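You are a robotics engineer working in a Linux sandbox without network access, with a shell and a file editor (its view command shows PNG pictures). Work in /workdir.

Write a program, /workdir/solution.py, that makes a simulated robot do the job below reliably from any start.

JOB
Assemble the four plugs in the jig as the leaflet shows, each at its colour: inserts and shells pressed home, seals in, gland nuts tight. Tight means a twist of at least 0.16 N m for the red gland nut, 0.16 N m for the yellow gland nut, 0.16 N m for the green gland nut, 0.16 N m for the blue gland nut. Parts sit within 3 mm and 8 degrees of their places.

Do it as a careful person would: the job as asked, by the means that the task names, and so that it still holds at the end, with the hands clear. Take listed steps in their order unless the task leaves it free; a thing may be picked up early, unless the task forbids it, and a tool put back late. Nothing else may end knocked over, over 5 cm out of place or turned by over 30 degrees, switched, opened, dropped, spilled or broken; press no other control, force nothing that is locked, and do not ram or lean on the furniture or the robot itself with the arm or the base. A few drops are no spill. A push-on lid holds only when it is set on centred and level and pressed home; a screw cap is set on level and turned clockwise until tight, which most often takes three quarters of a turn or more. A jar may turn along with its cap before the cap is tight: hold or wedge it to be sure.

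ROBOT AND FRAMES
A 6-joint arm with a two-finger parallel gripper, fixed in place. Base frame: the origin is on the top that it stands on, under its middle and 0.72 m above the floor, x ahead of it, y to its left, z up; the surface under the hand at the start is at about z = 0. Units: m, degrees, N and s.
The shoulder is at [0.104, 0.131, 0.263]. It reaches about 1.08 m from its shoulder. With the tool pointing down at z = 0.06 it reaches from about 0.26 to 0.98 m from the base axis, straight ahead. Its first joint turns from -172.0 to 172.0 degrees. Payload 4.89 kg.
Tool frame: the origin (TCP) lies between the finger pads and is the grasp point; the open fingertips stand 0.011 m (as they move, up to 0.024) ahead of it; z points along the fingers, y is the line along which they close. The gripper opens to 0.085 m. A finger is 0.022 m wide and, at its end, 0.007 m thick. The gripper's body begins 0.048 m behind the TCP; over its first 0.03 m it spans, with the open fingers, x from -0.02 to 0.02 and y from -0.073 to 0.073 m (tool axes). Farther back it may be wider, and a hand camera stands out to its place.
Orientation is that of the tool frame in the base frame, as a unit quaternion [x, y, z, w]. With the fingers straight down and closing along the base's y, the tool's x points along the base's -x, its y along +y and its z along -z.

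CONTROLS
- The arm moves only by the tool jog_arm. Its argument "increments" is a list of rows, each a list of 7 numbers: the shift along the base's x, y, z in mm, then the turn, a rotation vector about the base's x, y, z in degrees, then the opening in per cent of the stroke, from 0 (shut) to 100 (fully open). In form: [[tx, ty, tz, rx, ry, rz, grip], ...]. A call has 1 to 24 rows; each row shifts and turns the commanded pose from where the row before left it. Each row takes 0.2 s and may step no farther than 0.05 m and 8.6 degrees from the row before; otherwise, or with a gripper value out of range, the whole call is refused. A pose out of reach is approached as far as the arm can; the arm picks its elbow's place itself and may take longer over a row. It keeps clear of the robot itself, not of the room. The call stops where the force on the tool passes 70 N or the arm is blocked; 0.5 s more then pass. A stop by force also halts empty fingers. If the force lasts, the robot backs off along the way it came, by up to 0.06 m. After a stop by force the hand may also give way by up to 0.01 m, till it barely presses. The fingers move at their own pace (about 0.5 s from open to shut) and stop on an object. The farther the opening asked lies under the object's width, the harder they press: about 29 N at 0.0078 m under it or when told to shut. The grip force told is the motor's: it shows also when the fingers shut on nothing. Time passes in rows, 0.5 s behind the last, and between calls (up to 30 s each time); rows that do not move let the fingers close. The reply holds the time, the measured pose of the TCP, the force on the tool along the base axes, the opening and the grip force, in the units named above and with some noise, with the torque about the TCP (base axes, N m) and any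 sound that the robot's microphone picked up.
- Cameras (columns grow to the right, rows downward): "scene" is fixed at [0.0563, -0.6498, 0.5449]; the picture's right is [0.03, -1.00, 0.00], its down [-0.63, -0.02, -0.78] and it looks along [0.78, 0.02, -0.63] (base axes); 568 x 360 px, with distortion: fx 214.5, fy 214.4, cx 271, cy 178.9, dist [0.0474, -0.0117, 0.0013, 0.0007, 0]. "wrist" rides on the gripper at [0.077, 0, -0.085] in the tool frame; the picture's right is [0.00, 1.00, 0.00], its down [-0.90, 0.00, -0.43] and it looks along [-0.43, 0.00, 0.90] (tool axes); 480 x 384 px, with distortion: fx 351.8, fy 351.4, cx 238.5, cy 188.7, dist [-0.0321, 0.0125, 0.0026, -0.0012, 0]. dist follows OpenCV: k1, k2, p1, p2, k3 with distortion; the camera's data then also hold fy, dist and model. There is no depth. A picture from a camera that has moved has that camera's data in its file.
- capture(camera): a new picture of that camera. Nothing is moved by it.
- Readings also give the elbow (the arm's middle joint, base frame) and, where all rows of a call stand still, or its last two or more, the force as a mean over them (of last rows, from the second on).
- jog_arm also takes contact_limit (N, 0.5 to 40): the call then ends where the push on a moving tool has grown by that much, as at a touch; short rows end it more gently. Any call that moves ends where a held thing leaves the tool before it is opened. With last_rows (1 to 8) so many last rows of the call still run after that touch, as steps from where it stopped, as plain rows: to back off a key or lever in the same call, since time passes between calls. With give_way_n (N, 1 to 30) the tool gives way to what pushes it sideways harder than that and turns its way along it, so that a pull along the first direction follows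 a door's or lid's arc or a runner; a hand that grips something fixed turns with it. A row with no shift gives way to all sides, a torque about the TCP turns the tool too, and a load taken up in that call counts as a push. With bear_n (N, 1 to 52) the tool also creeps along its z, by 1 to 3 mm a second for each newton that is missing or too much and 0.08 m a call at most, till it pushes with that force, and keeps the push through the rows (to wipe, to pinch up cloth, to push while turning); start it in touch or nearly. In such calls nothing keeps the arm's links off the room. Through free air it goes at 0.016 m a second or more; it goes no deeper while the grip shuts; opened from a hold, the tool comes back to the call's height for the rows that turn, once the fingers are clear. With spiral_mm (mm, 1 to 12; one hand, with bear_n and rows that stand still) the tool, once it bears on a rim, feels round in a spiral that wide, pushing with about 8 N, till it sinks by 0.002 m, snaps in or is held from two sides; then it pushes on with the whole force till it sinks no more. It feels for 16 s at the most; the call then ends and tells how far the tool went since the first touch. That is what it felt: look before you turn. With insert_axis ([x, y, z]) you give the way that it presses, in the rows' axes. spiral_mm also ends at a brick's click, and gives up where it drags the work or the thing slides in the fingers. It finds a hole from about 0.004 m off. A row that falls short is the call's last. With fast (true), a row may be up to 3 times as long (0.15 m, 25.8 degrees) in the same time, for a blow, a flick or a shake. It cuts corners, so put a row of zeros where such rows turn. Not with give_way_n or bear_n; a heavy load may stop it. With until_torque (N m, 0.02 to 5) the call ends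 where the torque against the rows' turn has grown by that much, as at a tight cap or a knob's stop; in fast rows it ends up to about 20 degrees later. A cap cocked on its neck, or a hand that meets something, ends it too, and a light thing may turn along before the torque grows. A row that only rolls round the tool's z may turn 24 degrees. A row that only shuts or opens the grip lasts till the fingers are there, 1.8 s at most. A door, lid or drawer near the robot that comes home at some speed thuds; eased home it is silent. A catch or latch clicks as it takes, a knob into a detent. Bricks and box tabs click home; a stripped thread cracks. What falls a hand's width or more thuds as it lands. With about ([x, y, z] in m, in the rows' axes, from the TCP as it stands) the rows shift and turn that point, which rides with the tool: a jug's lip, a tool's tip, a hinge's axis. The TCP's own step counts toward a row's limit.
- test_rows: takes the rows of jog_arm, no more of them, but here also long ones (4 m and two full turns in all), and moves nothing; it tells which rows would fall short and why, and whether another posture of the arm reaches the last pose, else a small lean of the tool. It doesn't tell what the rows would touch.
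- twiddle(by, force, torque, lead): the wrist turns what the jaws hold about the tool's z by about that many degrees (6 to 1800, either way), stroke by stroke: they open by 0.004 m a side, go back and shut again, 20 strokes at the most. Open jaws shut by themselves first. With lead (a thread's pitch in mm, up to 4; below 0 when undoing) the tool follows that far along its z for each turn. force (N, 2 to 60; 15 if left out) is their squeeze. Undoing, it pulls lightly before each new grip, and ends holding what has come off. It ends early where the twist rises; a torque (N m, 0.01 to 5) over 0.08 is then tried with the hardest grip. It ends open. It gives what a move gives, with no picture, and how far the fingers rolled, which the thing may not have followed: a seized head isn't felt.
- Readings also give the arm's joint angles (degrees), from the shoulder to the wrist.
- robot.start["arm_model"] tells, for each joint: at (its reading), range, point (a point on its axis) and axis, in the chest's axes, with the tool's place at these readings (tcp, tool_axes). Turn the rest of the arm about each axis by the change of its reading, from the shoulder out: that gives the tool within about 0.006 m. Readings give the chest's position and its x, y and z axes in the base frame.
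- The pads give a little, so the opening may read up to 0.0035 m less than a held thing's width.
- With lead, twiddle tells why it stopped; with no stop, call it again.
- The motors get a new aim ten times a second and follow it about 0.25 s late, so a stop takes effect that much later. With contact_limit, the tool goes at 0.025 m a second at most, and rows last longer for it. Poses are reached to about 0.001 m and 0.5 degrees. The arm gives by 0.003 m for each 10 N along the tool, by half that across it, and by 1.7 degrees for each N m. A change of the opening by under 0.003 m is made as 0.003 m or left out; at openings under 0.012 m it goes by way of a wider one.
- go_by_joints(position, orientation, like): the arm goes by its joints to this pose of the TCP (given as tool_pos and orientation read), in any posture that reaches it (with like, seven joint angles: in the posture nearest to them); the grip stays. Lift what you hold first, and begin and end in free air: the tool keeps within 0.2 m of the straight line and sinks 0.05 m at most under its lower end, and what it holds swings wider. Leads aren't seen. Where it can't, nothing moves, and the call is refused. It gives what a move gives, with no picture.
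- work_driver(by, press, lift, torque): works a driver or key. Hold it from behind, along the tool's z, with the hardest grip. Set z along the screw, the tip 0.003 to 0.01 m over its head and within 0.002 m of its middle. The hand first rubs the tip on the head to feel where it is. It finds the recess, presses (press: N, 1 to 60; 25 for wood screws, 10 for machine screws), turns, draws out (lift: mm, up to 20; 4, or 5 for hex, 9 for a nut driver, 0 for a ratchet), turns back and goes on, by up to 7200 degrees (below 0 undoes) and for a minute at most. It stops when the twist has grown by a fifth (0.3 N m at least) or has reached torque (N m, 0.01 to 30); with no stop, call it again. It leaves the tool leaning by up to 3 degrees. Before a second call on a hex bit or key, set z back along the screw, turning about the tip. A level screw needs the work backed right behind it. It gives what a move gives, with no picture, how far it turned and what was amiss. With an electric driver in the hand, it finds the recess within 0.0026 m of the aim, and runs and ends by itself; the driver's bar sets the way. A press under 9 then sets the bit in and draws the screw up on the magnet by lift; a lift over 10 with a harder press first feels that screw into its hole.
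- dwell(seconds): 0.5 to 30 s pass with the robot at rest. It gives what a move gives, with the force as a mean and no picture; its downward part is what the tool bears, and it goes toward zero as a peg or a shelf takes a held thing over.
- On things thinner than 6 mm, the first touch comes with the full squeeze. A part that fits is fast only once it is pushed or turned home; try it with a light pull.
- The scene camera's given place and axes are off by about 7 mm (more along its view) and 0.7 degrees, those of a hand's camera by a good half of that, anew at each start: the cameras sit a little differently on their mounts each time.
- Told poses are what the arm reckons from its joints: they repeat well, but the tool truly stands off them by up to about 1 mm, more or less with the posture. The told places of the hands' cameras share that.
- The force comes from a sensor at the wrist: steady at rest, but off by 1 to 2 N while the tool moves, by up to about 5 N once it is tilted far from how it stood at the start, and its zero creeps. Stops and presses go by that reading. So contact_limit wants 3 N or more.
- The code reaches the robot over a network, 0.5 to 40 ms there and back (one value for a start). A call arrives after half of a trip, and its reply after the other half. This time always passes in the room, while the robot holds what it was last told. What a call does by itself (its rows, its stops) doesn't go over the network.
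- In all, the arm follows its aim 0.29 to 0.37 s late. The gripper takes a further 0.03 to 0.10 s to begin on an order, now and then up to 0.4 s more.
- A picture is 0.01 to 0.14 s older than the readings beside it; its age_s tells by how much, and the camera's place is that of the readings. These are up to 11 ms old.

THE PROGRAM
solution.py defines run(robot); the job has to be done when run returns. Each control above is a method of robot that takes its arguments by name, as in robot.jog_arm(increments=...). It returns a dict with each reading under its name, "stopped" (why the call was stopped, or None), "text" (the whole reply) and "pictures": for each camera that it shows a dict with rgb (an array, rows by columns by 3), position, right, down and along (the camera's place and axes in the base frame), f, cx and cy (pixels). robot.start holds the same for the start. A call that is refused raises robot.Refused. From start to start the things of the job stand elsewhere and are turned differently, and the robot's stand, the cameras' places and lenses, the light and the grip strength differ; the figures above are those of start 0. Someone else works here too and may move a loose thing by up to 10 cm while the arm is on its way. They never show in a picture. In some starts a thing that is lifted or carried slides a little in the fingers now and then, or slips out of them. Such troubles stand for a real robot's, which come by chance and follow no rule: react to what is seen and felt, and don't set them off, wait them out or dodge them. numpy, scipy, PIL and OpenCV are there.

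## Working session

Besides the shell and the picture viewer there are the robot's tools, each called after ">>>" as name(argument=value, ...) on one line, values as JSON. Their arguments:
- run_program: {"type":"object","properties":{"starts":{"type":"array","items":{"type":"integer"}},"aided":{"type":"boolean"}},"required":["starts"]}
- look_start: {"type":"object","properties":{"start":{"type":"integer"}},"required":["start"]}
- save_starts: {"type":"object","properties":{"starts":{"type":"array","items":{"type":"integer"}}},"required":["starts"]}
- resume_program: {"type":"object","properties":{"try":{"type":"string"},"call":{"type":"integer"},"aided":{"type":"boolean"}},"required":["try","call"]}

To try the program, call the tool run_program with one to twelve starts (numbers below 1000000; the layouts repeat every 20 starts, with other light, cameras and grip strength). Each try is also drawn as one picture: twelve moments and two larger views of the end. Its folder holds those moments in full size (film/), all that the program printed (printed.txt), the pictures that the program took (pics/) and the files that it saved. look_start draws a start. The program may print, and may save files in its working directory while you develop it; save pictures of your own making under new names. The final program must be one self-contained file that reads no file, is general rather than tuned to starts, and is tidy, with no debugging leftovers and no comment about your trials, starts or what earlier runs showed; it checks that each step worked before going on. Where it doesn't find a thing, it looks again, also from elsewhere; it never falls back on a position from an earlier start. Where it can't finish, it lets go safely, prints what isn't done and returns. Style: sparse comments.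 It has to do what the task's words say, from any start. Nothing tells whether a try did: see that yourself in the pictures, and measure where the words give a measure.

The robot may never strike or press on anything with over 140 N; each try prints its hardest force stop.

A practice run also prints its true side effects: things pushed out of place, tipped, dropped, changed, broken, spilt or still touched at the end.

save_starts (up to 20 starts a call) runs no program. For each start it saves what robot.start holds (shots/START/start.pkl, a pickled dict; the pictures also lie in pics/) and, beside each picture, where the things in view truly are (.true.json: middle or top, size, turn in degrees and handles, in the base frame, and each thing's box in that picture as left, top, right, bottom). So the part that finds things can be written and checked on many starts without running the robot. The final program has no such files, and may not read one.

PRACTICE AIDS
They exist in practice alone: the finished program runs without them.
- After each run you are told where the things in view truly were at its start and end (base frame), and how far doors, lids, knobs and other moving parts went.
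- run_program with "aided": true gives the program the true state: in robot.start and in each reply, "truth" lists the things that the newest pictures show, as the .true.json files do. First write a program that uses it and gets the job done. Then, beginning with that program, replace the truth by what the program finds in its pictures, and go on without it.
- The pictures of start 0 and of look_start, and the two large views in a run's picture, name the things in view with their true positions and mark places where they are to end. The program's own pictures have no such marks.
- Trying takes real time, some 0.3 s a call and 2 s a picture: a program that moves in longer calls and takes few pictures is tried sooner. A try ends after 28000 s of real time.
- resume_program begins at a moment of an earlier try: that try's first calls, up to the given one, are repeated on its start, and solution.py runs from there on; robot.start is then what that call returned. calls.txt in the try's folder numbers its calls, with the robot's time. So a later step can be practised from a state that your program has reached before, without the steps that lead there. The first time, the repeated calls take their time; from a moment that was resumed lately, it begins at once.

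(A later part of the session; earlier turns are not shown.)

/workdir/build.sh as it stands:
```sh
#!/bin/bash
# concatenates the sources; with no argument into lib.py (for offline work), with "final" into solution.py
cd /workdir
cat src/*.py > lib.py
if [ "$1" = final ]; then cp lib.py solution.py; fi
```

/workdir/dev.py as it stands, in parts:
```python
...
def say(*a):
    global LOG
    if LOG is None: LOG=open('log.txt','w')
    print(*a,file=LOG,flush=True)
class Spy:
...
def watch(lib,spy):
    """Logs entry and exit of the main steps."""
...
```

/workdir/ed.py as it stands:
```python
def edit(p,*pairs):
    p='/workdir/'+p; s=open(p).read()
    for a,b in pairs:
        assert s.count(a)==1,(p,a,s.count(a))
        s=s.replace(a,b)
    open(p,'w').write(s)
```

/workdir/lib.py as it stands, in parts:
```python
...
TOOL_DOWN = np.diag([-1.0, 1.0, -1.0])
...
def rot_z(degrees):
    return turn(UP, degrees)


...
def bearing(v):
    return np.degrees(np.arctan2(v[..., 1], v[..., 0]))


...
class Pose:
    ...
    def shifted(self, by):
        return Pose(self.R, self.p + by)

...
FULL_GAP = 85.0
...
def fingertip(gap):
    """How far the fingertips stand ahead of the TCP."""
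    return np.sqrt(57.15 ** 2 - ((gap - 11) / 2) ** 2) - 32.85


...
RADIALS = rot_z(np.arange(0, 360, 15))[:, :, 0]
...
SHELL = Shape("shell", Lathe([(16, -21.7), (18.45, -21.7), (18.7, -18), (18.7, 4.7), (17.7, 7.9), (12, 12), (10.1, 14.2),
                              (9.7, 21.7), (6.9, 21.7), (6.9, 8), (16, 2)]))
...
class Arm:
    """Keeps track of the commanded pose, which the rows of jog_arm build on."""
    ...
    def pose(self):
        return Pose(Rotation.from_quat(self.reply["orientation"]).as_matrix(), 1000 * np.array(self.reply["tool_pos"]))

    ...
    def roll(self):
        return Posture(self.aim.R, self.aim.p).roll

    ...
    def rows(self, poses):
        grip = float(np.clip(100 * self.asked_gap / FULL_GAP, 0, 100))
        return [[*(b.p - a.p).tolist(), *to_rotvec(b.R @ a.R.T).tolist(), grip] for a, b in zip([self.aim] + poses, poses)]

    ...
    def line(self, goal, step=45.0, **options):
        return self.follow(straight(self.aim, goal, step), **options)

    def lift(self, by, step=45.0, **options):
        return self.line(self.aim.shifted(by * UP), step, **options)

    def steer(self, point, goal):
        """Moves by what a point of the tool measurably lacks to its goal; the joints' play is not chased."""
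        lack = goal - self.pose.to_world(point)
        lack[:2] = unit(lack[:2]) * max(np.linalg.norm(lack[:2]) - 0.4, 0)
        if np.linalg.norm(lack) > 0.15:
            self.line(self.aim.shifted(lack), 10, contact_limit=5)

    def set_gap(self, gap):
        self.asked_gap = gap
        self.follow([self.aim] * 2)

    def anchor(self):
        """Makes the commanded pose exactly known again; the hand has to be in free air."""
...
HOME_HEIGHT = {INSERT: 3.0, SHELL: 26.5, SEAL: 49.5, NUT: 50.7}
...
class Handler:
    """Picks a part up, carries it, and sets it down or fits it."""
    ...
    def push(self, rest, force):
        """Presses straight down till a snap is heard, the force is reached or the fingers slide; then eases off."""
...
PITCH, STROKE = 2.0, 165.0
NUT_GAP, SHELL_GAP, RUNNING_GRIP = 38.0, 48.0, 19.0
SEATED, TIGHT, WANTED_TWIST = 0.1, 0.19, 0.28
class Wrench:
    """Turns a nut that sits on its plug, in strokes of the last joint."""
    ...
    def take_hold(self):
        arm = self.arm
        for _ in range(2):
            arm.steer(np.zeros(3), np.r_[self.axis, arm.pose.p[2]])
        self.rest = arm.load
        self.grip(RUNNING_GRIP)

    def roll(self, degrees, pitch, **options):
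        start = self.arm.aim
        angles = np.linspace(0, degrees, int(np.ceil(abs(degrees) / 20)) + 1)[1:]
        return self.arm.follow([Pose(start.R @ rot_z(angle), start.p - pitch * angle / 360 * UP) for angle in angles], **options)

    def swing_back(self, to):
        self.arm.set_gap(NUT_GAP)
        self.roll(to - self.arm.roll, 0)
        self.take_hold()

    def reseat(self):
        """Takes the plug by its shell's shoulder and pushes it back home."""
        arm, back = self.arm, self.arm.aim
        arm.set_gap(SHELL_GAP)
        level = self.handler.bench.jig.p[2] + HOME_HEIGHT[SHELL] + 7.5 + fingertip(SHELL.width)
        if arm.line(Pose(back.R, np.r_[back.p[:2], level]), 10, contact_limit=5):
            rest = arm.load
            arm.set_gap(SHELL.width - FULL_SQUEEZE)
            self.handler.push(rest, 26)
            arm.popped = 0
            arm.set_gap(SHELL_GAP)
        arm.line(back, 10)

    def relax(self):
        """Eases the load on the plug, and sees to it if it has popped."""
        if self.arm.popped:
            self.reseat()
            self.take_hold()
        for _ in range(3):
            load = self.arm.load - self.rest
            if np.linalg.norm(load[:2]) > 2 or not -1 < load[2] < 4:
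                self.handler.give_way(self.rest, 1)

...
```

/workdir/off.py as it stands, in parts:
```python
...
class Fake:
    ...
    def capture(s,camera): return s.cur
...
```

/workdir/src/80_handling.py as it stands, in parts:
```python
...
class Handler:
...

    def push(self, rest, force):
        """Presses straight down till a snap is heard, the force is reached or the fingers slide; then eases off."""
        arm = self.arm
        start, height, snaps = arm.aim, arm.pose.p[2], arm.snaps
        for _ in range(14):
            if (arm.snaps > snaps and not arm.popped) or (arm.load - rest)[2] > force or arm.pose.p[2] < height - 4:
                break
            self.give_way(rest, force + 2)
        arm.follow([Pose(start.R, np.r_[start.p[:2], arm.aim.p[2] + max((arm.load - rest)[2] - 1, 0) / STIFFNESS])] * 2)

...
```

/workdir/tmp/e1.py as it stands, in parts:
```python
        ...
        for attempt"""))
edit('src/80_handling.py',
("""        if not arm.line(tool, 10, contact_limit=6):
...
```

```bash
cd /workdir; cat > tmp/e2.py <<'EOF'
from ed import edit
s=open('/workdir/src/80_handling.py').read()
a=s.index("    def reseat(self):"); b=s.index("    def relax(self):")
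s=s[:a]+'''    def reseat(self):
        """Pushes the plug back home by its shell's shoulder, with a fingertip on each side of the nut."""
        arm, back = self.arm, self.arm.aim
        arm.set_gap(NUT_GAP)
        arm.steer(np.zeros(3), np.r_[self.axis, arm.pose.p[2]])
        arm.set_gap(SHOULDER_GAP)
        rest, level = arm.load, self.handler.bench.jig.p[2] + HOME_HEIGHT[SHELL] + 4 + fingertip(SHOULDER_GAP)
        arm.lift(level - arm.aim.p[2], 4, contact_limit=4)
        self.handler.push(rest, 26)
        arm.popped = 0
        arm.set_gap(NUT_GAP + 4)
        arm.line(back, 10)

'''+s[b:]
open('/workdir/src/80_handling.py','w').write(s)
edit('src/80_handling.py',("NUT_GAP, SHELL_GAP, RUNNING_GRIP = 38.0, 48.0, 19.0","NUT_GAP, SHOULDER_GAP, RUNNING_GRIP = 38.0, 30.0, 19.0"))
edit('src/60_arm.py',("""        grip = float(np.clip(100 * self.asked_gap / FULL_GAP, 0, 100))
""","""        # Asking for slightly less than the fingers have been wedged to would make them open and shut again.
        wedged = self.asked_gap > 12 and 0 < self.gap - self.asked_gap < 3 and self.reply["grasp_force"] < 8
        grip = float(np.clip(100 * (self.gap if wedged else self.asked_gap) / FULL_GAP, 0, 100))
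"""))
EOF
cp -r src tmp/src_032; PYTHONPATH=. python3 tmp/e2.py && ./build.sh
cat > solution.py <<'EOF'
import sys; sys.path.insert(0,'/workdir')
import lib
from lib import *
from dev import *
from types import SimpleNamespace as NS
def run(robot):
    spy=Spy(robot); st=dict(robot.start); st['pictures']=spy.capture(camera='wrist')['pictures']; spy.start=st; arm=Arm(spy)
    watch(lib,spy)
    jig=Pose(np.eye(3),[657,-290,26.5]); bench=NS(jig=jig); pilot=NS(arm=arm,bench=bench)
    h=Handler(NS(pilot=pilot,bench=bench)); h.full_grip=23.5
    w=Wrench(h,NS(centre=np.array([736.0,-368.2,83.0])))
    R=rot_z(bearing(arm.aim.R[:,1])-90)@TOOL_DOWN
    arm.aim=Pose(R,np.array([736.0,-368.2,130])); arm.asked_gap=38
    arm.line(Pose(arm.pose.R,arm.aim.p)) if False else None
    arm.aim=arm.pose; arm.line(Pose(R,np.array([736.0,-368.2,130]))); arm.anchor(); arm.lift(-28,10)
    rng=np.random.default_rng(1); arm.popped=1
    for i in range(14):
        say('-----',i,'popped',arm.popped); s=arm.snaps; p=arm.popped
        w.axis=np.array([736.0,-368.3])+rng.normal(0,0.6,2)
        w.reseat(); print(i,p,arm.snaps-s,end=' | ')
        w.axis=np.array([736.0,-368.3]); w.take_hold()
        if i%4==3: w.roll(40,2); w.swing_back(arm.roll-30); continue
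        base=arm.aim; d=RADIALS[rng.integers(24)]
        for k in (2,3,4,5):
            arm.line(base.shifted(k*d),1)
            if arm.popped: break
        arm.line(base,1)
EOF
```

```text
(no output)
```

>>> resume_program(try="032_start55", call=918, aided=true)

```text
start 55: the program ran to its end; ended at 1404 s after 232 calls; force stops 0; side effects: site blue nut is still touched; picture: runs/033_start55/film.png
truly, at the start (base frame, m): cord seal middle [0.8, -0.259, 0.009], turned 69.0 degrees; cord seal middle [0.849, -0.462, 0.009], turned -179.0 degrees; cord seal middle [0.916, -0.508, 0.009], turned -174.0 degrees; cord seal middle [1.008, -0.424, 0.009], turned -172.0 degrees; red pin insert middle [0.515, 0.028, 0.022], turned 25.0 degrees; red plug shell middle [0.896, -0.581, 0.022], turned 79.0 degrees; red gland nut middle [0.578, 0.003, 0.011], turned -171.0 degrees; yellow pin insert middle [0.341, -0.184, 0.027], turned -101.0 degrees; yellow plug shell middle [0.79, -0.519, 0.022], turned -66.0 degrees; yellow gland nut middle [0.573, -0.112, 0.011], turned -18.0 degrees; green pin insert middle [0.456, -0.127, 0.027], turned -14.0 degrees; green plug shell middle [0.589, -0.454, 0.022], turned -137.0 degrees; green gland nut middle [0.719, -0.02, 0.011], turned 109.0 degrees; blue pin insert middle [0.502, -0.227, 0.019], turned -27.0 degrees; blue plug shell middle [0.826, -0.416, 0.022], turned -121.0 degrees; blue gland nut middle [0.498, -0.048, 0.011], turned 74.0 degrees
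truly, at the end (base frame, m): cord seal middle [0.736, -0.368, 0.075], turned -101.0 degrees; red pin insert middle [0.579, -0.211, 0.029], turned -46.0 degrees; red plug shell middle [0.579, -0.211, 0.052], turned 124.0 degrees; red gland nut middle [0.579, -0.211, 0.077], turned 173.0 degrees; yellow plug shell middle [0.631, -0.264, 0.053], turned -113.0 degrees; yellow gland nut middle [0.631, -0.264, 0.077], turned -60.0 degrees; green pin insert middle [0.684, -0.316, 0.029], turned -46.0 degrees; green plug shell middle [0.684, -0.316, 0.053], turned -108.0 degrees; green gland nut middle [0.684, -0.316, 0.077], turned 39.0 degrees; blue pin insert middle [0.736, -0.368, 0.029], turned -45.0 degrees; blue plug shell middle [0.736, -0.368, 0.052], turned -122.0 degrees; blue gland nut middle [0.736, -0.368, 0.082], turned -128.0 degrees; plug leaflet middle [0.96, -0.175, 0.133], turned -45.0 degrees; slotted block middle [0.417, -0.151, 0.012], turned -13.0 degrees
0 1 1 | 1 1 1 | 2 1 1 | 3 1 1 | 4 0 0 | 5 1 1 | 6 1 1 | 7 1 1 | 8 2 2 | 9 1 1 | 10 1 1 | 11 1 1 | 12 0 0 | 13 1 1 |
```

```bash
cd /workdir; python3 - <<'EOF'
import re
out=[];cur=''
for l in open('runs/033_start55/log.txt'):
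    if l.startswith('-----'): out.append(cur); cur=l.strip()+': '
    m=re.search(r'F \[(.*?)\].*gap ([\d.]+) ([\d.]+)',l)
    if m and 28.6<float(m[2])<36:
        f=eval(m[1]); h=re.search('heard: ([a-z, ]*)',l); cur+=f"{f[2]:.0f}/{m[2]}"+(f"({h[1].strip()})" if h else '')+' '
print('\n'.join(out+[cur]))
EOF
```

```text
----- 0 popped 1: 0/30.0 0/30.0 3/30.4 7/30.7 11/31.4 14/31.4 15/31.7(snap) 8/31.7 
----- 1 popped 1: 0/30.0 1/30.4 4/30.4 8/30.7 12/30.7 15/31.4 18/31.7 22/32.3 26/32.7 28/33.3 11/30.0 
----- 2 popped 1: -0/30.0 1/30.4 4/30.4 7/30.4 11/30.7 15/31.4 19/31.7 23/32.0 26/32.7 11/31.7 
----- 3 popped 1: -0/29.7 1/30.4 4/30.4 8/30.4 12/30.7 15/31.4 19/31.7(snap) 9/31.4 
----- 4 popped 0: 0/29.7 1/30.4 4/30.4 7/30.4 11/30.7 15/31.4 19/32.0 22/32.3 26/32.7 6/35.3 
----- 5 popped 1: 0/29.7 1/30.4 4/30.4 8/30.4 11/30.7 15/31.4 19/32.0(snap) 9/31.4 
----- 6 popped 1: 0/29.7 2/29.7 4/30.0 8/30.4 12/30.7 16/31.4 20/31.7(snap) 7/31.4 
----- 7 popped 1: 0/29.7 2/30.0 5/30.0 8/30.4 12/30.7 17/31.4 20/32.0(snap) 7/31.4 
----- 8 popped 2: 0/30.4 1/30.7 4/30.7 8/31.4 12/31.7 16/32.3 20/32.7(snap) 8/31.7 
----- 9 popped 1: 0/30.4 1/30.7 4/30.7 8/30.7 16/30.0(snap) 0/29.0 
----- 10 popped 1: 0/30.4 0/30.4 3/30.7 7/31.4 10/31.4 14/31.7 18/32.3(snap) 6/32.0 
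----- 11 popped 1: -0/30.4 1/30.7 4/30.7 8/31.4 12/31.7 16/32.3 21/32.7(snap) 8/31.4 
----- 12 popped 0: -0/30.4 1/30.7 4/30.7 8/31.4 12/31.7 16/32.0 20/32.7 23/33.3 27/31.4 
----- 13 popped 1: -0/30.4 1/30.7 4/30.7 7/31.4 12/31.7 16/32.0 20/32.7(snap) 7/31.7 
```

```bash
cd /workdir; cat > tmp/e3.py <<'EOF'
from ed import edit
edit('src/60_arm.py',("""        # Asking for slightly less than the fingers have been wedged to would make them open and shut again.
        wedged = self.asked_gap > 12 and 0 < self.gap - self.asked_gap < 3 and self.reply["grasp_force"] < 8
        grip = float(np.clip(100 * (self.gap if wedged else self.asked_gap) / FULL_GAP, 0, 100))
""","""        grip = float(np.clip(100 * self.asked_gap / FULL_GAP, 0, 100))
"""))
edit('src/80_handling.py',("    def push(self, rest, force):","    def push(self, rest, force, on_slope=False):"),
("""        for _ in range(14):
            if (arm.snaps""","""        for _ in range(14):
            if on_slope:
                # Asking for a little less than the slope has wedged the fingers to would make them open and shut again.
                arm.asked_gap = arm.gap
            if (arm.snaps"""),
("self.handler.push(rest, 26)","self.handler.push(rest, 26, on_slope=True)"))
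EOF
PYTHONPATH=. python3 tmp/e3.py && ./build.sh final && python3 -c "import solution" && wc solution.py && cp solution.py tmp/final_v1.py
```

```text
 1894 11045 93643 solution.py
```

>>> run_program(starts=[100,101,102,103,104,105,106,107,108,109])

```text
start 100: the program ran to its end; ended at 1024 s after 835 calls; force stops 0; side effects: none; picture: runs/034_start100/film.png
truly, at the start (base frame, m): cord seal middle [0.838, -0.253, 0.009], turned -131.0 degrees; cord seal middle [0.917, -0.316, 0.009], turned 80.0 degrees; cord seal middle [0.83, -0.384, 0.009], turned 130.0 degrees; cord seal middle [0.869, -0.375, 0.009], turned -60.0 degrees; red pin insert middle [0.418, -0.058, 0.022], turned -82.0 degrees; red plug shell middle [0.803, -0.563, 0.022], turned 108.0 degrees; red gland nut middle [0.494, 0.03, 0.011], turned 43.0 degrees; yellow pin insert middle [0.409, -0.248, 0.027], turned -7.0 degrees; yellow plug shell middle [0.975, -0.437, 0.022], turned -49.0 degrees; yellow gland nut middle [0.637, -0.04, 0.011], turned -178.0 degrees; green pin insert middle [0.483, -0.19, 0.027], turned -7.0 degrees; green plug shell middle [0.695, -0.454, 0.022], turned 45.0 degrees; green gland nut middle [0.539, -0.106, 0.011], turned 154.0 degrees; blue pin insert middle [0.475, -0.256, 0.027], turned -7.0 degrees; blue plug shell middle [0.826, -0.306, 0.022], turned -145.0 degrees; blue gland nut middle [0.6, 0.09, 0.011], turned -105.0 degrees
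truly, at the end (base frame, m): cord seal middle [0.736, -0.369, 0.076], turned 93.0 degrees; cord seal middle [0.631, -0.263, 0.076], turned 97.0 degrees; cord seal middle [0.683, -0.316, 0.075], turned -46.0 degrees; red plug shell middle [0.579, -0.211, 0.052], turned 139.0 degrees; red gland nut middle [0.579, -0.211, 0.077], turned 28.0 degrees; yellow pin insert middle [0.631, -0.264, 0.029], turned -45.0 degrees; yellow plug shell middle [0.631, -0.264, 0.053], turned -155.0 degrees; yellow gland nut middle [0.631, -0.264, 0.077], turned 109.0 degrees; green plug shell middle [0.684, -0.316, 0.052], turned 1.0 degrees; green gland nut middle [0.684, -0.316, 0.077], turned 126.0 degrees; blue plug shell middle [0.736, -0.368, 0.053], turned -159.0 degrees; blue gland nut middle [0.736, -0.368, 0.077], turned -85.0 degrees; plug leaflet middle [0.872, -0.077, 0.133], turned -44.0 degrees; slotted block middle [0.446, -0.219, 0.012], turned -7.0 degrees
red plug: assembled
yellow plug: assembled
green plug: assembled
blue plug: assembled

start 101: the program ran to its end; ended at 1358 s after 1105 calls; force stops 0; side effects: none; picture: runs/034_start101/film.png
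truly, at the start (base frame, m): cord seal middle [0.505, -0.36, 0.009], turned -173.0 degrees; red pin insert middle [0.867, -0.281, 0.019], turned -94.0 degrees; red plug shell middle [0.272, -0.111, 0.022], turned -31.0 degrees; red gland nut middle [0.807, -0.452, 0.011], turned 77.0 degrees; yellow pin insert middle [0.855, -0.131, 0.022], turned -135.0 degrees; yellow plug shell middle [0.144, -0.308, 0.022], turned -95.0 degrees; yellow gland nut middle [0.649, -0.307, 0.011], turned 153.0 degrees; green pin insert middle [0.708, -0.302, 0.026], turned -175.0 degrees; green plug shell middle [0.213, -0.196, 0.022], turned -165.0 degrees; green gland nut middle [0.772, -0.355, 0.011], turned -82.0 degrees; blue pin insert middle [0.656, -0.17, 0.022], turned -14.0 degrees; blue plug shell middle [0.264, -0.394, 0.022], turned -177.0 degrees; blue gland nut middle [0.836, -0.351, 0.011], turned 107.0 degrees; slotted block middle [0.745, -0.235, 0.012], turned 180.0 degrees; plug leaflet middle [0.542, -0.499, 0.133], turned -180.0 degrees
truly, at the end (base frame, m): cord seal middle [0.369, -0.21, 0.075], turned 24.0 degrees; cord seal middle [0.443, -0.21, 0.075], turned 39.0 degrees; red pin insert middle [0.591, -0.21, 0.029], turned 179.0 degrees; red plug shell middle [0.591, -0.21, 0.052], turned -5.0 degrees; red gland nut middle [0.591, -0.21, 0.076], turned -3.0 degrees; yellow pin insert middle [0.517, -0.21, 0.029], turned -180.0 degrees; yellow plug shell middle [0.517, -0.21, 0.053], turned 55.0 degrees; yellow gland nut middle [0.517, -0.21, 0.077], turned 137.0 degrees; green pin insert middle [0.443, -0.21, 0.029], turned 180.0 degrees; green plug shell middle [0.443, -0.21, 0.052], turned -30.0 degrees; green gland nut middle [0.443, -0.21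, 0.077], turned -176.0 degrees; blue pin insert middle [0.369, -0.21, 0.029], turned 0.0 degrees; blue plug shell middle [0.369, -0.21, 0.052], turned -146.0 degrees; blue gland nut middle [0.369, -0.21, 0.077], turned -32.0 degrees; plug leaflet middle [0.542, -0.499, 0.133], turned -180.0 degrees; slotted block middle [0.745, -0.235, 0.012], turned 180.0 degrees
truly, parts that move: brown mailer left lid wing turns from 90 (shut) to 0 (open) degrees: 0 at the start, 0 to 0 on the way, 0 at the end
red plug: assembled
yellow plug: assembled
green plug: assembled
blue plug: assembled

start 102: the program ran to its end; ended at 1073 s after 921 calls; force stops 0; side effects: pressed on stock shelf with the arm or base; picture: runs/034_start102/film.png
truly, at the start (base frame, m): cord seal middle [0.372, -0.556, 0.009], turned 122.0 degrees; cord seal middle [0.325, -0.6, 0.009], turned 11.0 degrees; cord seal middle [0.271, -0.775, 0.009], turned 21.0 degrees; cord seal middle [0.458, -0.844, 0.009], turned -110.0 degrees; red pin insert middle [0.281, -0.192, 0.027], turned -94.0 degrees; red plug shell middle [0.1, -0.726, 0.022], turned 53.0 degrees; red gland nut middle [0.384, -0.236, 0.011], turned -99.0 degrees; yellow pin insert middle [0.215, -0.187, 0.027], turned -94.0 degrees; yellow plug shell middle [0.281, -0.895, 0.022], turned -96.0 degrees; yellow gland nut middle [0.349, -0.352, 0.011], turned 37.0 degrees; green pin insert middle [0.276, -0.257, 0.027], turned -94.0 degrees; green plug shell middle [0.106, -0.653, 0.022], turned 88.0 degrees; green gland nut middle [0.46, -0.296, 0.011], turned -179.0 degrees; blue pin insert middle [0.243, -0.334, 0.018], turned 175.0 degrees; blue plug shell middle [0.274, -0.718, 0.022], turned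 -50.0 degrees; blue gland nut middle [0.435, -0.208, 0.011], turned -174.0 degrees
truly, at the end (base frame, m): cord seal middle [0.21, -0.557, 0.076], turned 52.0 degrees; cord seal middle [0.21, -0.63, 0.075], turned 148.0 degrees; red plug shell middle [0.21, -0.409, 0.053], turned 68.0 degrees; red gland nut middle [0.21, -0.409, 0.077], turned 164.0 degrees; green pin insert middle [0.21, -0.557, 0.029], turned -90.0 degrees; green plug shell middle [0.21, -0.557, 0.053], turned 118.0 degrees; green gland nut middle [0.459, -0.296, 0.011], turned -179.0 degrees; blue pin insert middle [0.21, -0.631, 0.029], turned -89.0 degrees; blue plug shell middle [0.21, -0.631, 0.052], turned -86.0 degrees; blue gland nut middle [0.21, -0.631, 0.076], turned -18.0 degrees; plug leaflet middle [0.511, -0.55, 0.133], turned -87.0 degrees
Trouble: the fingers met something on the way to the green gland nut.
Trouble: the arm was stopped on its way: stopped in row 2: the arm was blocked (upper arm on something outside); the commanded pose is now the measured one.
Trouble: the arm was stopped on its way: stopped in row 2: the arm was blocked (upper arm on something outside); the commanded pose is now the measured one.
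Trouble: the arm was stopped on its way: stopped in row 2: the arm was blocked (upper arm on something outside); the commanded pose is now the measured one.
Trouble: the arm was stopped on its way: stopped in row 2: the arm was blocked (upper arm on something outside); the commanded pose is now the measured one.
Trouble: the arm was stopped on its way: stopped in row 2: the arm was blocked (upper arm on something outside); the commanded pose is now the measured one.
Trouble: the arm was stopped on its way: stopped in row 2: the arm was blocked (upper arm on something outside); the commanded pose is now the measured one.
Trouble: the arm was stopped on its way: stopped in row 2: the arm was blocked (upper arm on something outside); the commanded pose is now the measured one.
Trouble: the arm was stopped on its way: stopped in row 2: the arm was blocked (upper arm on something outside); the commanded pose is now the measured one.
Trouble: the arm was stopped on its way: stopped in row 2: the arm was blocked (upper arm on something outside); the commanded pose is now the measured one.
Trouble: the arm was stopped on its way: stopped in row 2: the arm was blocked (upper arm on something outside); the commanded pose is now the measured one.
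Trouble: the arm was stopped on its way: stopped in row 2: the arm was blocked (upper arm on something outside); the commanded pose is now the measured one.
Trouble: the arm was stopped on its way: stopped in row 2: the arm was blocked (upper arm on something outside); the commanded pose is now the measured one.
Trouble: the arm was stopped on its way: stopped in row 2: the arm was blocked (upper arm on something outside); the commanded pose is now the measured one.
Trouble: the arm was stopped on its way: stopped in row 2: the arm was blocked; the commanded pose is now the measured one.
red plug: assembled
yellow plug: assembled
green plug: not done: gland nut
blue plug: assembled

start 103: the program ran to its end; ended at 99 s after 74 calls; force stops 1, the hardest at 70 N; side effects: none; picture: runs/034_start103/film.png
truly, at the start (base frame, m): cord seal middle [0.325, -0.77, 0.009], turned -156.0 degrees; cord seal middle [0.373, -0.79, 0.009], turned 169.0 degrees; cord seal middle [0.366, -0.828, 0.009], turned 92.0 degrees; cord seal middle [0.322, -0.943, 0.009], turned -98.0 degrees; red pin insert middle [0.293, -0.263, 0.027], turned -91.0 degrees; red plug shell middle [0.269, -0.775, 0.022], turned -168.0 degrees; red gland nut middle [0.415, -0.3, 0.011], turned 146.0 degrees; yellow pin insert middle [0.265, -0.179, 0.022], turned -106.0 degrees; yellow plug shell middle [0.249, -0.861, 0.022], turned 142.0 degrees; yellow gland nut middle [0.363, -0.416, 0.011], turned -117.0 degrees; green pin insert middle [0.282, -0.362, 0.026], turned -179.0 degrees; green plug shell middle [0.139, -0.754, 0.022], turned 42.0 degrees; green gland nut middle [0.352, -0.294, 0.011], turned -2.0 degrees; blue pin insert middle [0.225, -0.328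, 0.027], turned -91.0 degrees; blue plug shell middle [0.351, -0.671, 0.022], turned 22.0 degrees; blue gland nut middle [0.464, -0.232, 0.011], turned 116.0 degrees
truly, at the end (base frame, m): cord seal middle [0.325, -0.77, 0.009], turned -156.0 degrees; cord seal middle [0.373, -0.79, 0.009], turned 169.0 degrees; cord seal middle [0.366, -0.828, 0.009], turned 92.0 degrees; cord seal middle [0.322, -0.943, 0.009], turned -98.0 degrees; red pin insert middle [0.293, -0.263, 0.027], turned -91.0 degrees; red plug shell middle [0.269, -0.775, 0.022], turned -168.0 degrees; red gland nut middle [0.415, -0.3, 0.011], turned 146.0 degrees; yellow pin insert middle [0.265, -0.179, 0.022], turned -106.0 degrees; yellow plug shell middle [0.249, -0.861, 0.022], turned 142.0 degrees; yellow gland nut middle [0.363, -0.416, 0.011], turned -117.0 degrees; green pin insert middle [0.282, -0.362, 0.026], turned -179.0 degrees; green plug shell middle [0.139, -0.754, 0.022], turned 42.0 degrees; green gland nut middle [0.352, -0.294, 0.011], turned -2.0 degrees; blue pin insert middle [0.225, -0.328, 0.027], turned -91.0 degrees; blue plug shell middle [0.351, -0.671, 0.022], turned 22.0 degrees; blue gland nut middle [0.464, -0.232, 0.011], turned 116.0 degrees
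Looking for the jig again: the arm was stopped on its way: stopped in row 8: the force on the tool passed its limit at 70 N (the readings are from after the stop); the commanded pose is now the measured one.
Looking for the jig again: the jig's holes were not seen from enough sides.
Looking for the jig again: the jig is not there.
Looking for the jig again: the jig is not there.
Looking for the jig again: the jig's holes were not seen from enough sides.
Looking for the jig again: the jig's holes were not seen from enough sides.
Stopped: the jig was not found.
red plug: not done: insert, shell, seal, gland nut
yellow plug: not done: insert, shell, seal, gland nut
green plug: not done: insert, shell, seal, gland nut
blue plug: not done: insert, shell, seal, gland nut

start 104: the program ran to its end; ended at 1209 s after 982 calls; force stops 0; side effects: none; picture: runs/034_start104/film.png
truly, at the start (base frame, m): cord seal middle [0.41, -0.36, 0.009], turned -46.0 degrees; cord seal middle [0.153, -0.275, 0.009], turned 39.0 degrees; cord seal middle [0.28, -0.351, 0.009], turned -109.0 degrees; cord seal middle [0.177, -0.402, 0.009], turned -94.0 degrees; red pin insert middle [0.694, -0.296, 0.027], turned 160.0 degrees; red plug shell middle [0.222, -0.063, 0.022], turned -178.0 degrees; red gland nut middle [0.639, -0.395, 0.011], turned 170.0 degrees; yellow pin insert middle [0.787, -0.301, 0.022], turned -85.0 degrees; yellow plug shell middle [0.101, -0.292, 0.022], turned 170.0 degrees; yellow gland nut middle [0.585, -0.372, 0.011], turned -65.0 degrees; green pin insert middle [0.632, -0.273, 0.027], turned 160.0 degrees; green plug shell middle [0.339, -0.186, 0.022], turned 117.0 degrees; green gland nut middle [0.735, -0.425,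 0.011], turned -53.0 degrees; blue pin insert middle [0.655, -0.211, 0.027], turned 160.0 degrees; blue plug shell middle [0.227, -0.343, 0.022], turned 16.0 degrees; blue gland nut middle [0.803, -0.41, 0.011], turned -55.0 degrees
truly, at the end (base frame, m): cord seal middle [0.319, -0.26, 0.075], turned 42.0 degrees; cord seal middle [0.393, -0.26, 0.075], turned -38.0 degrees; red pin insert middle [0.541, -0.26, 0.029], turned 179.0 degrees; red plug shell middle [0.541, -0.26, 0.052], turned -177.0 degrees; red gland nut middle [0.541, -0.26, 0.077], turned 124.0 degrees; yellow pin insert middle [0.467, -0.26, 0.029], turned 0.0 degrees; yellow plug shell middle [0.467, -0.26, 0.053], turned -54.0 degrees; yellow gland nut middle [0.467, -0.26, 0.077], turned -114.0 degrees; green pin insert middle [0.393, -0.26, 0.029], turned 179.0 degrees; green plug shell middle [0.393, -0.26, 0.052], turned 116.0 degrees; green gland nut middle [0.393, -0.26, 0.077], turned -82.0 degrees; blue plug shell middle [0.319, -0.26, 0.052], turned 60.0 degrees; blue gland nut middle [0.319, -0.26, 0.077], turned -43.0 degrees; plug leaflet middle [0.389, -0.56, 0.133], turned -176.0 degrees; slotted block middle [0.674, -0.253, 0.012], turned 160.0 degrees
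Trouble: the seal has moved.
Trouble: the seal is not where it was.
Trouble: there was no room to take the seal.
red plug: assembled
yellow plug: assembled
green plug: assembled
blue plug: assembled

start 105: the program ran to its end; ended at 1147 s after 956 calls; force stops 0; side effects: none; picture: runs/034_start105/film.png
truly, at the start (base frame, m): red pin insert middle [0.42, 0.019, 0.022], turned 74.0 degrees; red plug shell middle [0.766, -0.576, 0.022], turned 38.0 degrees; red gland nut middle [0.538, -0.009, 0.011], turned -52.0 degrees; yellow pin insert middle [0.286, -0.116, 0.022], turned 140.0 degrees; yellow plug shell middle [0.829, -0.52, 0.022], turned 133.0 degrees; yellow gland nut middle [0.583, -0.113, 0.011], turned -20.0 degrees; green pin insert middle [0.498, -0.153, 0.027], turned -24.0 degrees; green plug shell middle [0.774, -0.451, 0.022], turned -46.0 degrees; green gland nut middle [0.533, -0.088, 0.011], turned -35.0 degrees; blue pin insert middle [0.487, -0.25, 0.027], turned -125.0 degrees; blue plug shell middle [0.884, -0.421, 0.022], turned 165.0 degrees; blue gland nut middle [0.532, 0.081, 0.011], turned 116.0 degrees; grey lead connector middle [0.366, 0.272, 0.007], turned 45.0 degrees; grey lead middle [0.424, 0.178, 0.003]; grey lead plug middle [0.328, 0.236, 0.008], turned 45.0 degrees; black lead connector middle [0.299, 0.204, 0.007], turned 45.0 degrees
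truly, at the end (base frame, m): cord seal middle [0.632, -0.264, 0.076], turned 32.0 degrees; cord seal middle [0.684, -0.316, 0.076], turned 142.0 degrees; cord seal middle [0.736, -0.369, 0.075], turned 176.0 degrees; red plug shell middle [0.579, -0.211, 0.053], turned 83.0 degrees; red gland nut middle [0.579, -0.211, 0.077], turned -130.0 degrees; yellow pin insert middle [0.631, -0.264, 0.029], turned -45.0 degrees; yellow plug shell middle [0.631, -0.264, 0.053], turned 149.0 degrees; yellow gland nut middle [0.631, -0.264, 0.077], turned -64.0 degrees; green plug shell middle [0.684, -0.316, 0.053], turned -31.0 degrees; green gland nut middle [0.684, -0.316, 0.077], turned -107.0 degrees; blue plug shell middle [0.736, -0.369, 0.052], turned 163.0 degrees; blue gland nut middle [0.736, -0.369, 0.076], turned 137.0 degrees; plug leaflet middle [0.832, -0.08, 0.133], turned -45.0 degrees; slotted block middle [0.454, -0.169, 0.012], turned -24.0 degrees
truly, parts that move: brown mailer left inner wall turns from 90 (shut) to 0 (open) degrees: 0 at the start, 0 to 0 on the way, 0 at the end; brown mailer left wall top turns from 90 (shut) to 0 (open) degrees: 0 at the start, 0 to 0 on the way, 0 at the end
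Trouble: the blue shell has moved.
Trouble: the blue shell is not where it was.
red plug: assembled
yellow plug: assembled
green plug: assembled
blue plug: assembled

start 106: the program ran to its end; ended at 1008 s after 874 calls; force stops 0; side effects: none; picture: runs/034_start106/film.png
truly, at the start (base frame, m): cord seal middle [0.375, -0.858, 0.009], turned 97.0 degrees; cord seal middle [0.366, -0.812, 0.009], turned 167.0 degrees; red pin insert middle [0.25, -0.278, 0.027], turned -95.0 degrees; red plug shell middle [0.221, -0.89, 0.022], turned 126.0 degrees; red gland nut middle [0.491, -0.401, 0.011], turned -100.0 degrees; yellow pin insert middle [0.373, -0.222, 0.022], turned -142.0 degrees; yellow gland nut middle [0.32, -0.367, 0.011], turned -29.0 degrees; green pin insert middle [0.263, -0.377, 0.026], turned -172.0 degrees; green plug shell middle [0.117, -0.658, 0.022], turned 149.0 degrees; green gland nut middle [0.42, -0.372, 0.011], turned -101.0 degrees; blue pin insert middle [0.179, -0.338, 0.027], turned -95.0 degrees; blue plug shell middle [0.306, -0.763, 0.022], turned 145.0 degrees; blue gland nut middle [0.599, -0.241, 0.011], turned -128.0 degrees; black lead middle [0.329, -0.074, 0.003]; grey lead middle [0.425, -0.074, 0.003]; white lead middle [0.234, -0.074, 0.003]
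truly, at the end (base frame, m): cord seal middle [0.259, -0.681, 0.075], turned 108.0 degrees; cord seal middle [0.26, -0.607, 0.076], turned -165.0 degrees; red plug shell middle [0.26, -0.459, 0.052], turned -159.0 degrees; red gland nut middle [0.26, -0.459, 0.077], turned 124.0 degrees; yellow plug shell middle [0.26, -0.533, 0.053], turned 148.0 degrees; yellow gland nut middle [0.26, -0.533, 0.077], turned -91.0 degrees; green pin insert middle [0.26, -0.607, 0.029], turned -90.0 degrees; green plug shell middle [0.26, -0.607, 0.053], turned 179.0 degrees; green gland nut middle [0.26, -0.607, 0.077], turned -129.0 degrees; blue plug shell middle [0.26, -0.681, 0.052], turned 162.0 degrees; blue gland nut middle [0.26, -0.681, 0.077], turned 85.0 degrees; plug leaflet middle [0.565, -0.675, 0.133], turned -85.0 degrees; slotted block middle [0.214, -0.308, 0.012], turned -95.0 degrees
truly, parts that move: brown mailer left inner wall turns from 90 (shut) to 0 (open) degrees: 0 at the start, 0 to 0 on the way, 0 at the end
red plug: assembled
yellow plug: assembled
green plug: assembled
blue plug: assembled

start 107: the program ran to its end; ended at 1225 s after 988 calls; force stops 0; side effects: none; picture: runs/034_start107/film.png
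truly, at the start (base frame, m): cord seal middle [0.802, -0.313, 0.009], turned -160.0 degrees; cord seal middle [0.826, -0.455, 0.009], turned 132.0 degrees; cord seal middle [0.92, -0.389, 0.009], turned 108.0 degrees; cord seal middle [0.958, -0.509, 0.009], turned 50.0 degrees; red pin insert middle [0.455, 0.008, 0.022], turned -86.0 degrees; red plug shell middle [0.63, -0.562, 0.022], turned -12.0 degrees; red gland nut middle [0.542, 0.034, 0.011], turned 109.0 degrees; yellow pin insert middle [0.306, -0.111, 0.022], turned -47.0 degrees; yellow plug shell middle [0.889, -0.515, 0.022], turned -101.0 degrees; yellow gland nut middle [0.58, -0.064, 0.011], turned -176.0 degrees; green pin insert middle [0.495, -0.154, 0.027], turned -45.0 degrees; green plug shell middle [0.749, -0.543, 0.022], turned 22.0 degrees; green gland nut middle [0.586, 0.087, 0.011], turned -41.0 degrees; blue pin insert middle [0.448, -0.201, 0.027], turned -45.0 degrees; blue plug shell middle [0.859, -0.395, 0.022], turned -30.0 degrees; blue gland nut middle [0.641, 0.073, 0.011], turned 121.0 degrees
truly, at the end (base frame, m): cord seal middle [0.632, -0.264, 0.076], turned 178.0 degrees; cord seal middle [0.684, -0.316, 0.076], turned 83.0 degrees; cord seal middle [0.736, -0.368, 0.075], turned -102.0 degrees; red plug shell middle [0.579, -0.211, 0.053], turned -168.0 degrees; red gland nut middle [0.579, -0.211, 0.077], turned -20.0 degrees; yellow pin insert middle [0.631, -0.264, 0.029], turned -45.0 degrees; yellow plug shell middle [0.631, -0.264, 0.053], turned -102.0 degrees; yellow gland nut middle [0.631, -0.264, 0.077], turned 138.0 degrees; green plug shell middle [0.684, -0.316, 0.053], turned -8.0 degrees; green gland nut middle [0.684, -0.316, 0.077],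 turned -100.0 degrees; blue pin insert middle [0.736, -0.368, 0.029], turned -45.0 degrees; blue plug shell middle [0.736, -0.368, 0.052], turned -15.0 degrees; blue gland nut middle [0.736, -0.368, 0.077], turned 83.0 degrees; plug leaflet middle [0.855, -0.095, 0.133], turned -45.0 degrees; slotted block middle [0.448, -0.154, 0.012], turned -45.0 degrees
red plug: assembled
yellow plug: assembled
green plug: assembled
blue plug: assembled

start 108: the program ran to its end; ended at 1098 s after 915 calls; force stops 0; side effects: none; picture: runs/034_start108/film.png
truly, at the start (base frame, m): cord seal middle [0.416, -0.618, 0.009], turned 123.0 degrees; cord seal middle [0.332, -0.773, 0.009], turned -38.0 degrees; cord seal middle [0.486, -0.827, 0.009], turned -136.0 degrees; cord seal middle [0.481, -0.885, 0.009], turned -145.0 degrees; red pin insert middle [0.141, -0.248, 0.019], turned 41.0 degrees; red plug shell middle [0.103, -0.712, 0.022], turned -140.0 degrees; red gland nut middle [0.441, -0.274, 0.011], turned -86.0 degrees; yellow pin insert middle [0.133, -0.353, 0.027], turned -59.0 degrees; yellow plug shell middle [0.323, -0.845, 0.022], turned -95.0 degrees; yellow gland nut middle [0.411, -0.401, 0.011], turned -82.0 degrees; green pin insert middle [0.344, -0.381, 0.022], turned 36.0 degrees; green plug shell middle [0.227, -0.8, 0.022], turned -28.0 degrees; green gland nut middle [0.407, -0.339, 0.011], turned -110.0 degrees; blue pin insert middle [0.168, -0.41, 0.027], turned -59.0 degrees; blue plug shell middle [0.378, -0.684, 0.022], turned -11.0 degrees; blue gland nut middle [0.447, -0.178, 0.011], turned 154.0 degrees
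truly, at the end (base frame, m): cord seal middle [0.26, -0.607, 0.075], turned -81.0 degrees; cord seal middle [0.261, -0.681, 0.076], turned 138.0 degrees; yellow plug shell middle [0.26, -0.533, 0.052], turned -65.0 degrees; yellow gland nut middle [0.26, -0.533, 0.077], turned -158.0 degrees; green pin insert middle [0.26, -0.607, 0.029], turned 90.0 degrees; green plug shell middle [0.26, -0.607, 0.052], turned -29.0 degrees; green gland nut middle [0.26, -0.607, 0.077], turned 148.0 degrees; blue plug shell middle [0.26, -0.681, 0.053], turned -41.0 degrees; blue gland nut middle [0.26, -0.681, 0.077], turned 170.0 degrees; plug leaflet middle [0.559, -0.562, 0.133], turned -90.0 degrees; slotted block middle [0.179, -0.364, 0.012], turned -59.0 degrees
red plug: assembled
yellow plug: assembled
green plug: assembled
blue plug: assembled

start 109: the program ran to its end; ended at 1212 s after 1041 calls; force stops 0; side effects: none; picture: runs/034_start109/film.png
truly, at the start (base frame, m): cord seal middle [0.471, -0.816, 0.009], turned -83.0 degrees; cord seal middle [0.433, -0.882, 0.009], turned 9.0 degrees; cord seal middle [0.479, -0.943, 0.009], turned 172.0 degrees; red pin insert middle [0.256, -0.254, 0.027], turned -82.0 degrees; red plug shell middle [0.154, -0.899, 0.022], turned -63.0 degrees; red gland nut middle [0.368, -0.237, 0.011], turned -4.0 degrees; yellow pin insert middle [0.191, -0.263, 0.027], turned -82.0 degrees; yellow plug shell middle [0.256, -0.772, 0.022], turned -122.0 degrees; yellow gland nut middle [0.326, -0.411, 0.011], turned -79.0 degrees; green pin insert middle [0.354, -0.31, 0.019], turned -37.0 degrees; green plug shell middle [0.289, -0.879, 0.022], turned 105.0 degrees; green gland nut middle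 [0.356, -0.348, 0.011], turned -99.0 degrees; blue pin insert middle [0.249, -0.4, 0.019], turned 171.0 degrees; blue plug shell middle [0.351, -0.78, 0.022], turned 131.0 degrees; blue gland nut middle [0.429, -0.234, 0.011], turned -9.0 degrees; slotted block middle [0.228, -0.292, 0.012], turned -82.0 degrees
truly, at the end (base frame, m): cord seal middle [0.26, -0.607, 0.075], turned -27.0 degrees; cord seal middle [0.26, -0.681, 0.075], turned 76.0 degrees; red plug shell middle [0.26, -0.459, 0.052], turned -124.0 degrees; red gland nut middle [0.26, -0.459, 0.076], turned -83.0 degrees; yellow plug shell middle [0.26, -0.533, 0.053], turned -108.0 degrees; yellow gland nut middle [0.26, -0.533, 0.077], turned -142.0 degrees; green pin insert middle [0.26, -0.607, 0.029], turned -89.0 degrees; green plug shell middle [0.26, -0.607, 0.052], turned 92.0 degrees; green gland nut middle [0.26, -0.607, 0.077], turned -141.0 degrees; blue plug shell middle [0.26, -0.681, 0.052], turned 22.0 degrees; blue gland nut middle [0.26, -0.681, 0.077], turned -81.0 degrees; plug leaflet middle [0.539, -0.55, 0.133], turned -91.0 degrees; slotted block middle [0.228, -0.292, 0.012], turned -82.0 degrees
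red plug: assembled
yellow plug: assembled
green plug: assembled
blue plug: assembled
```

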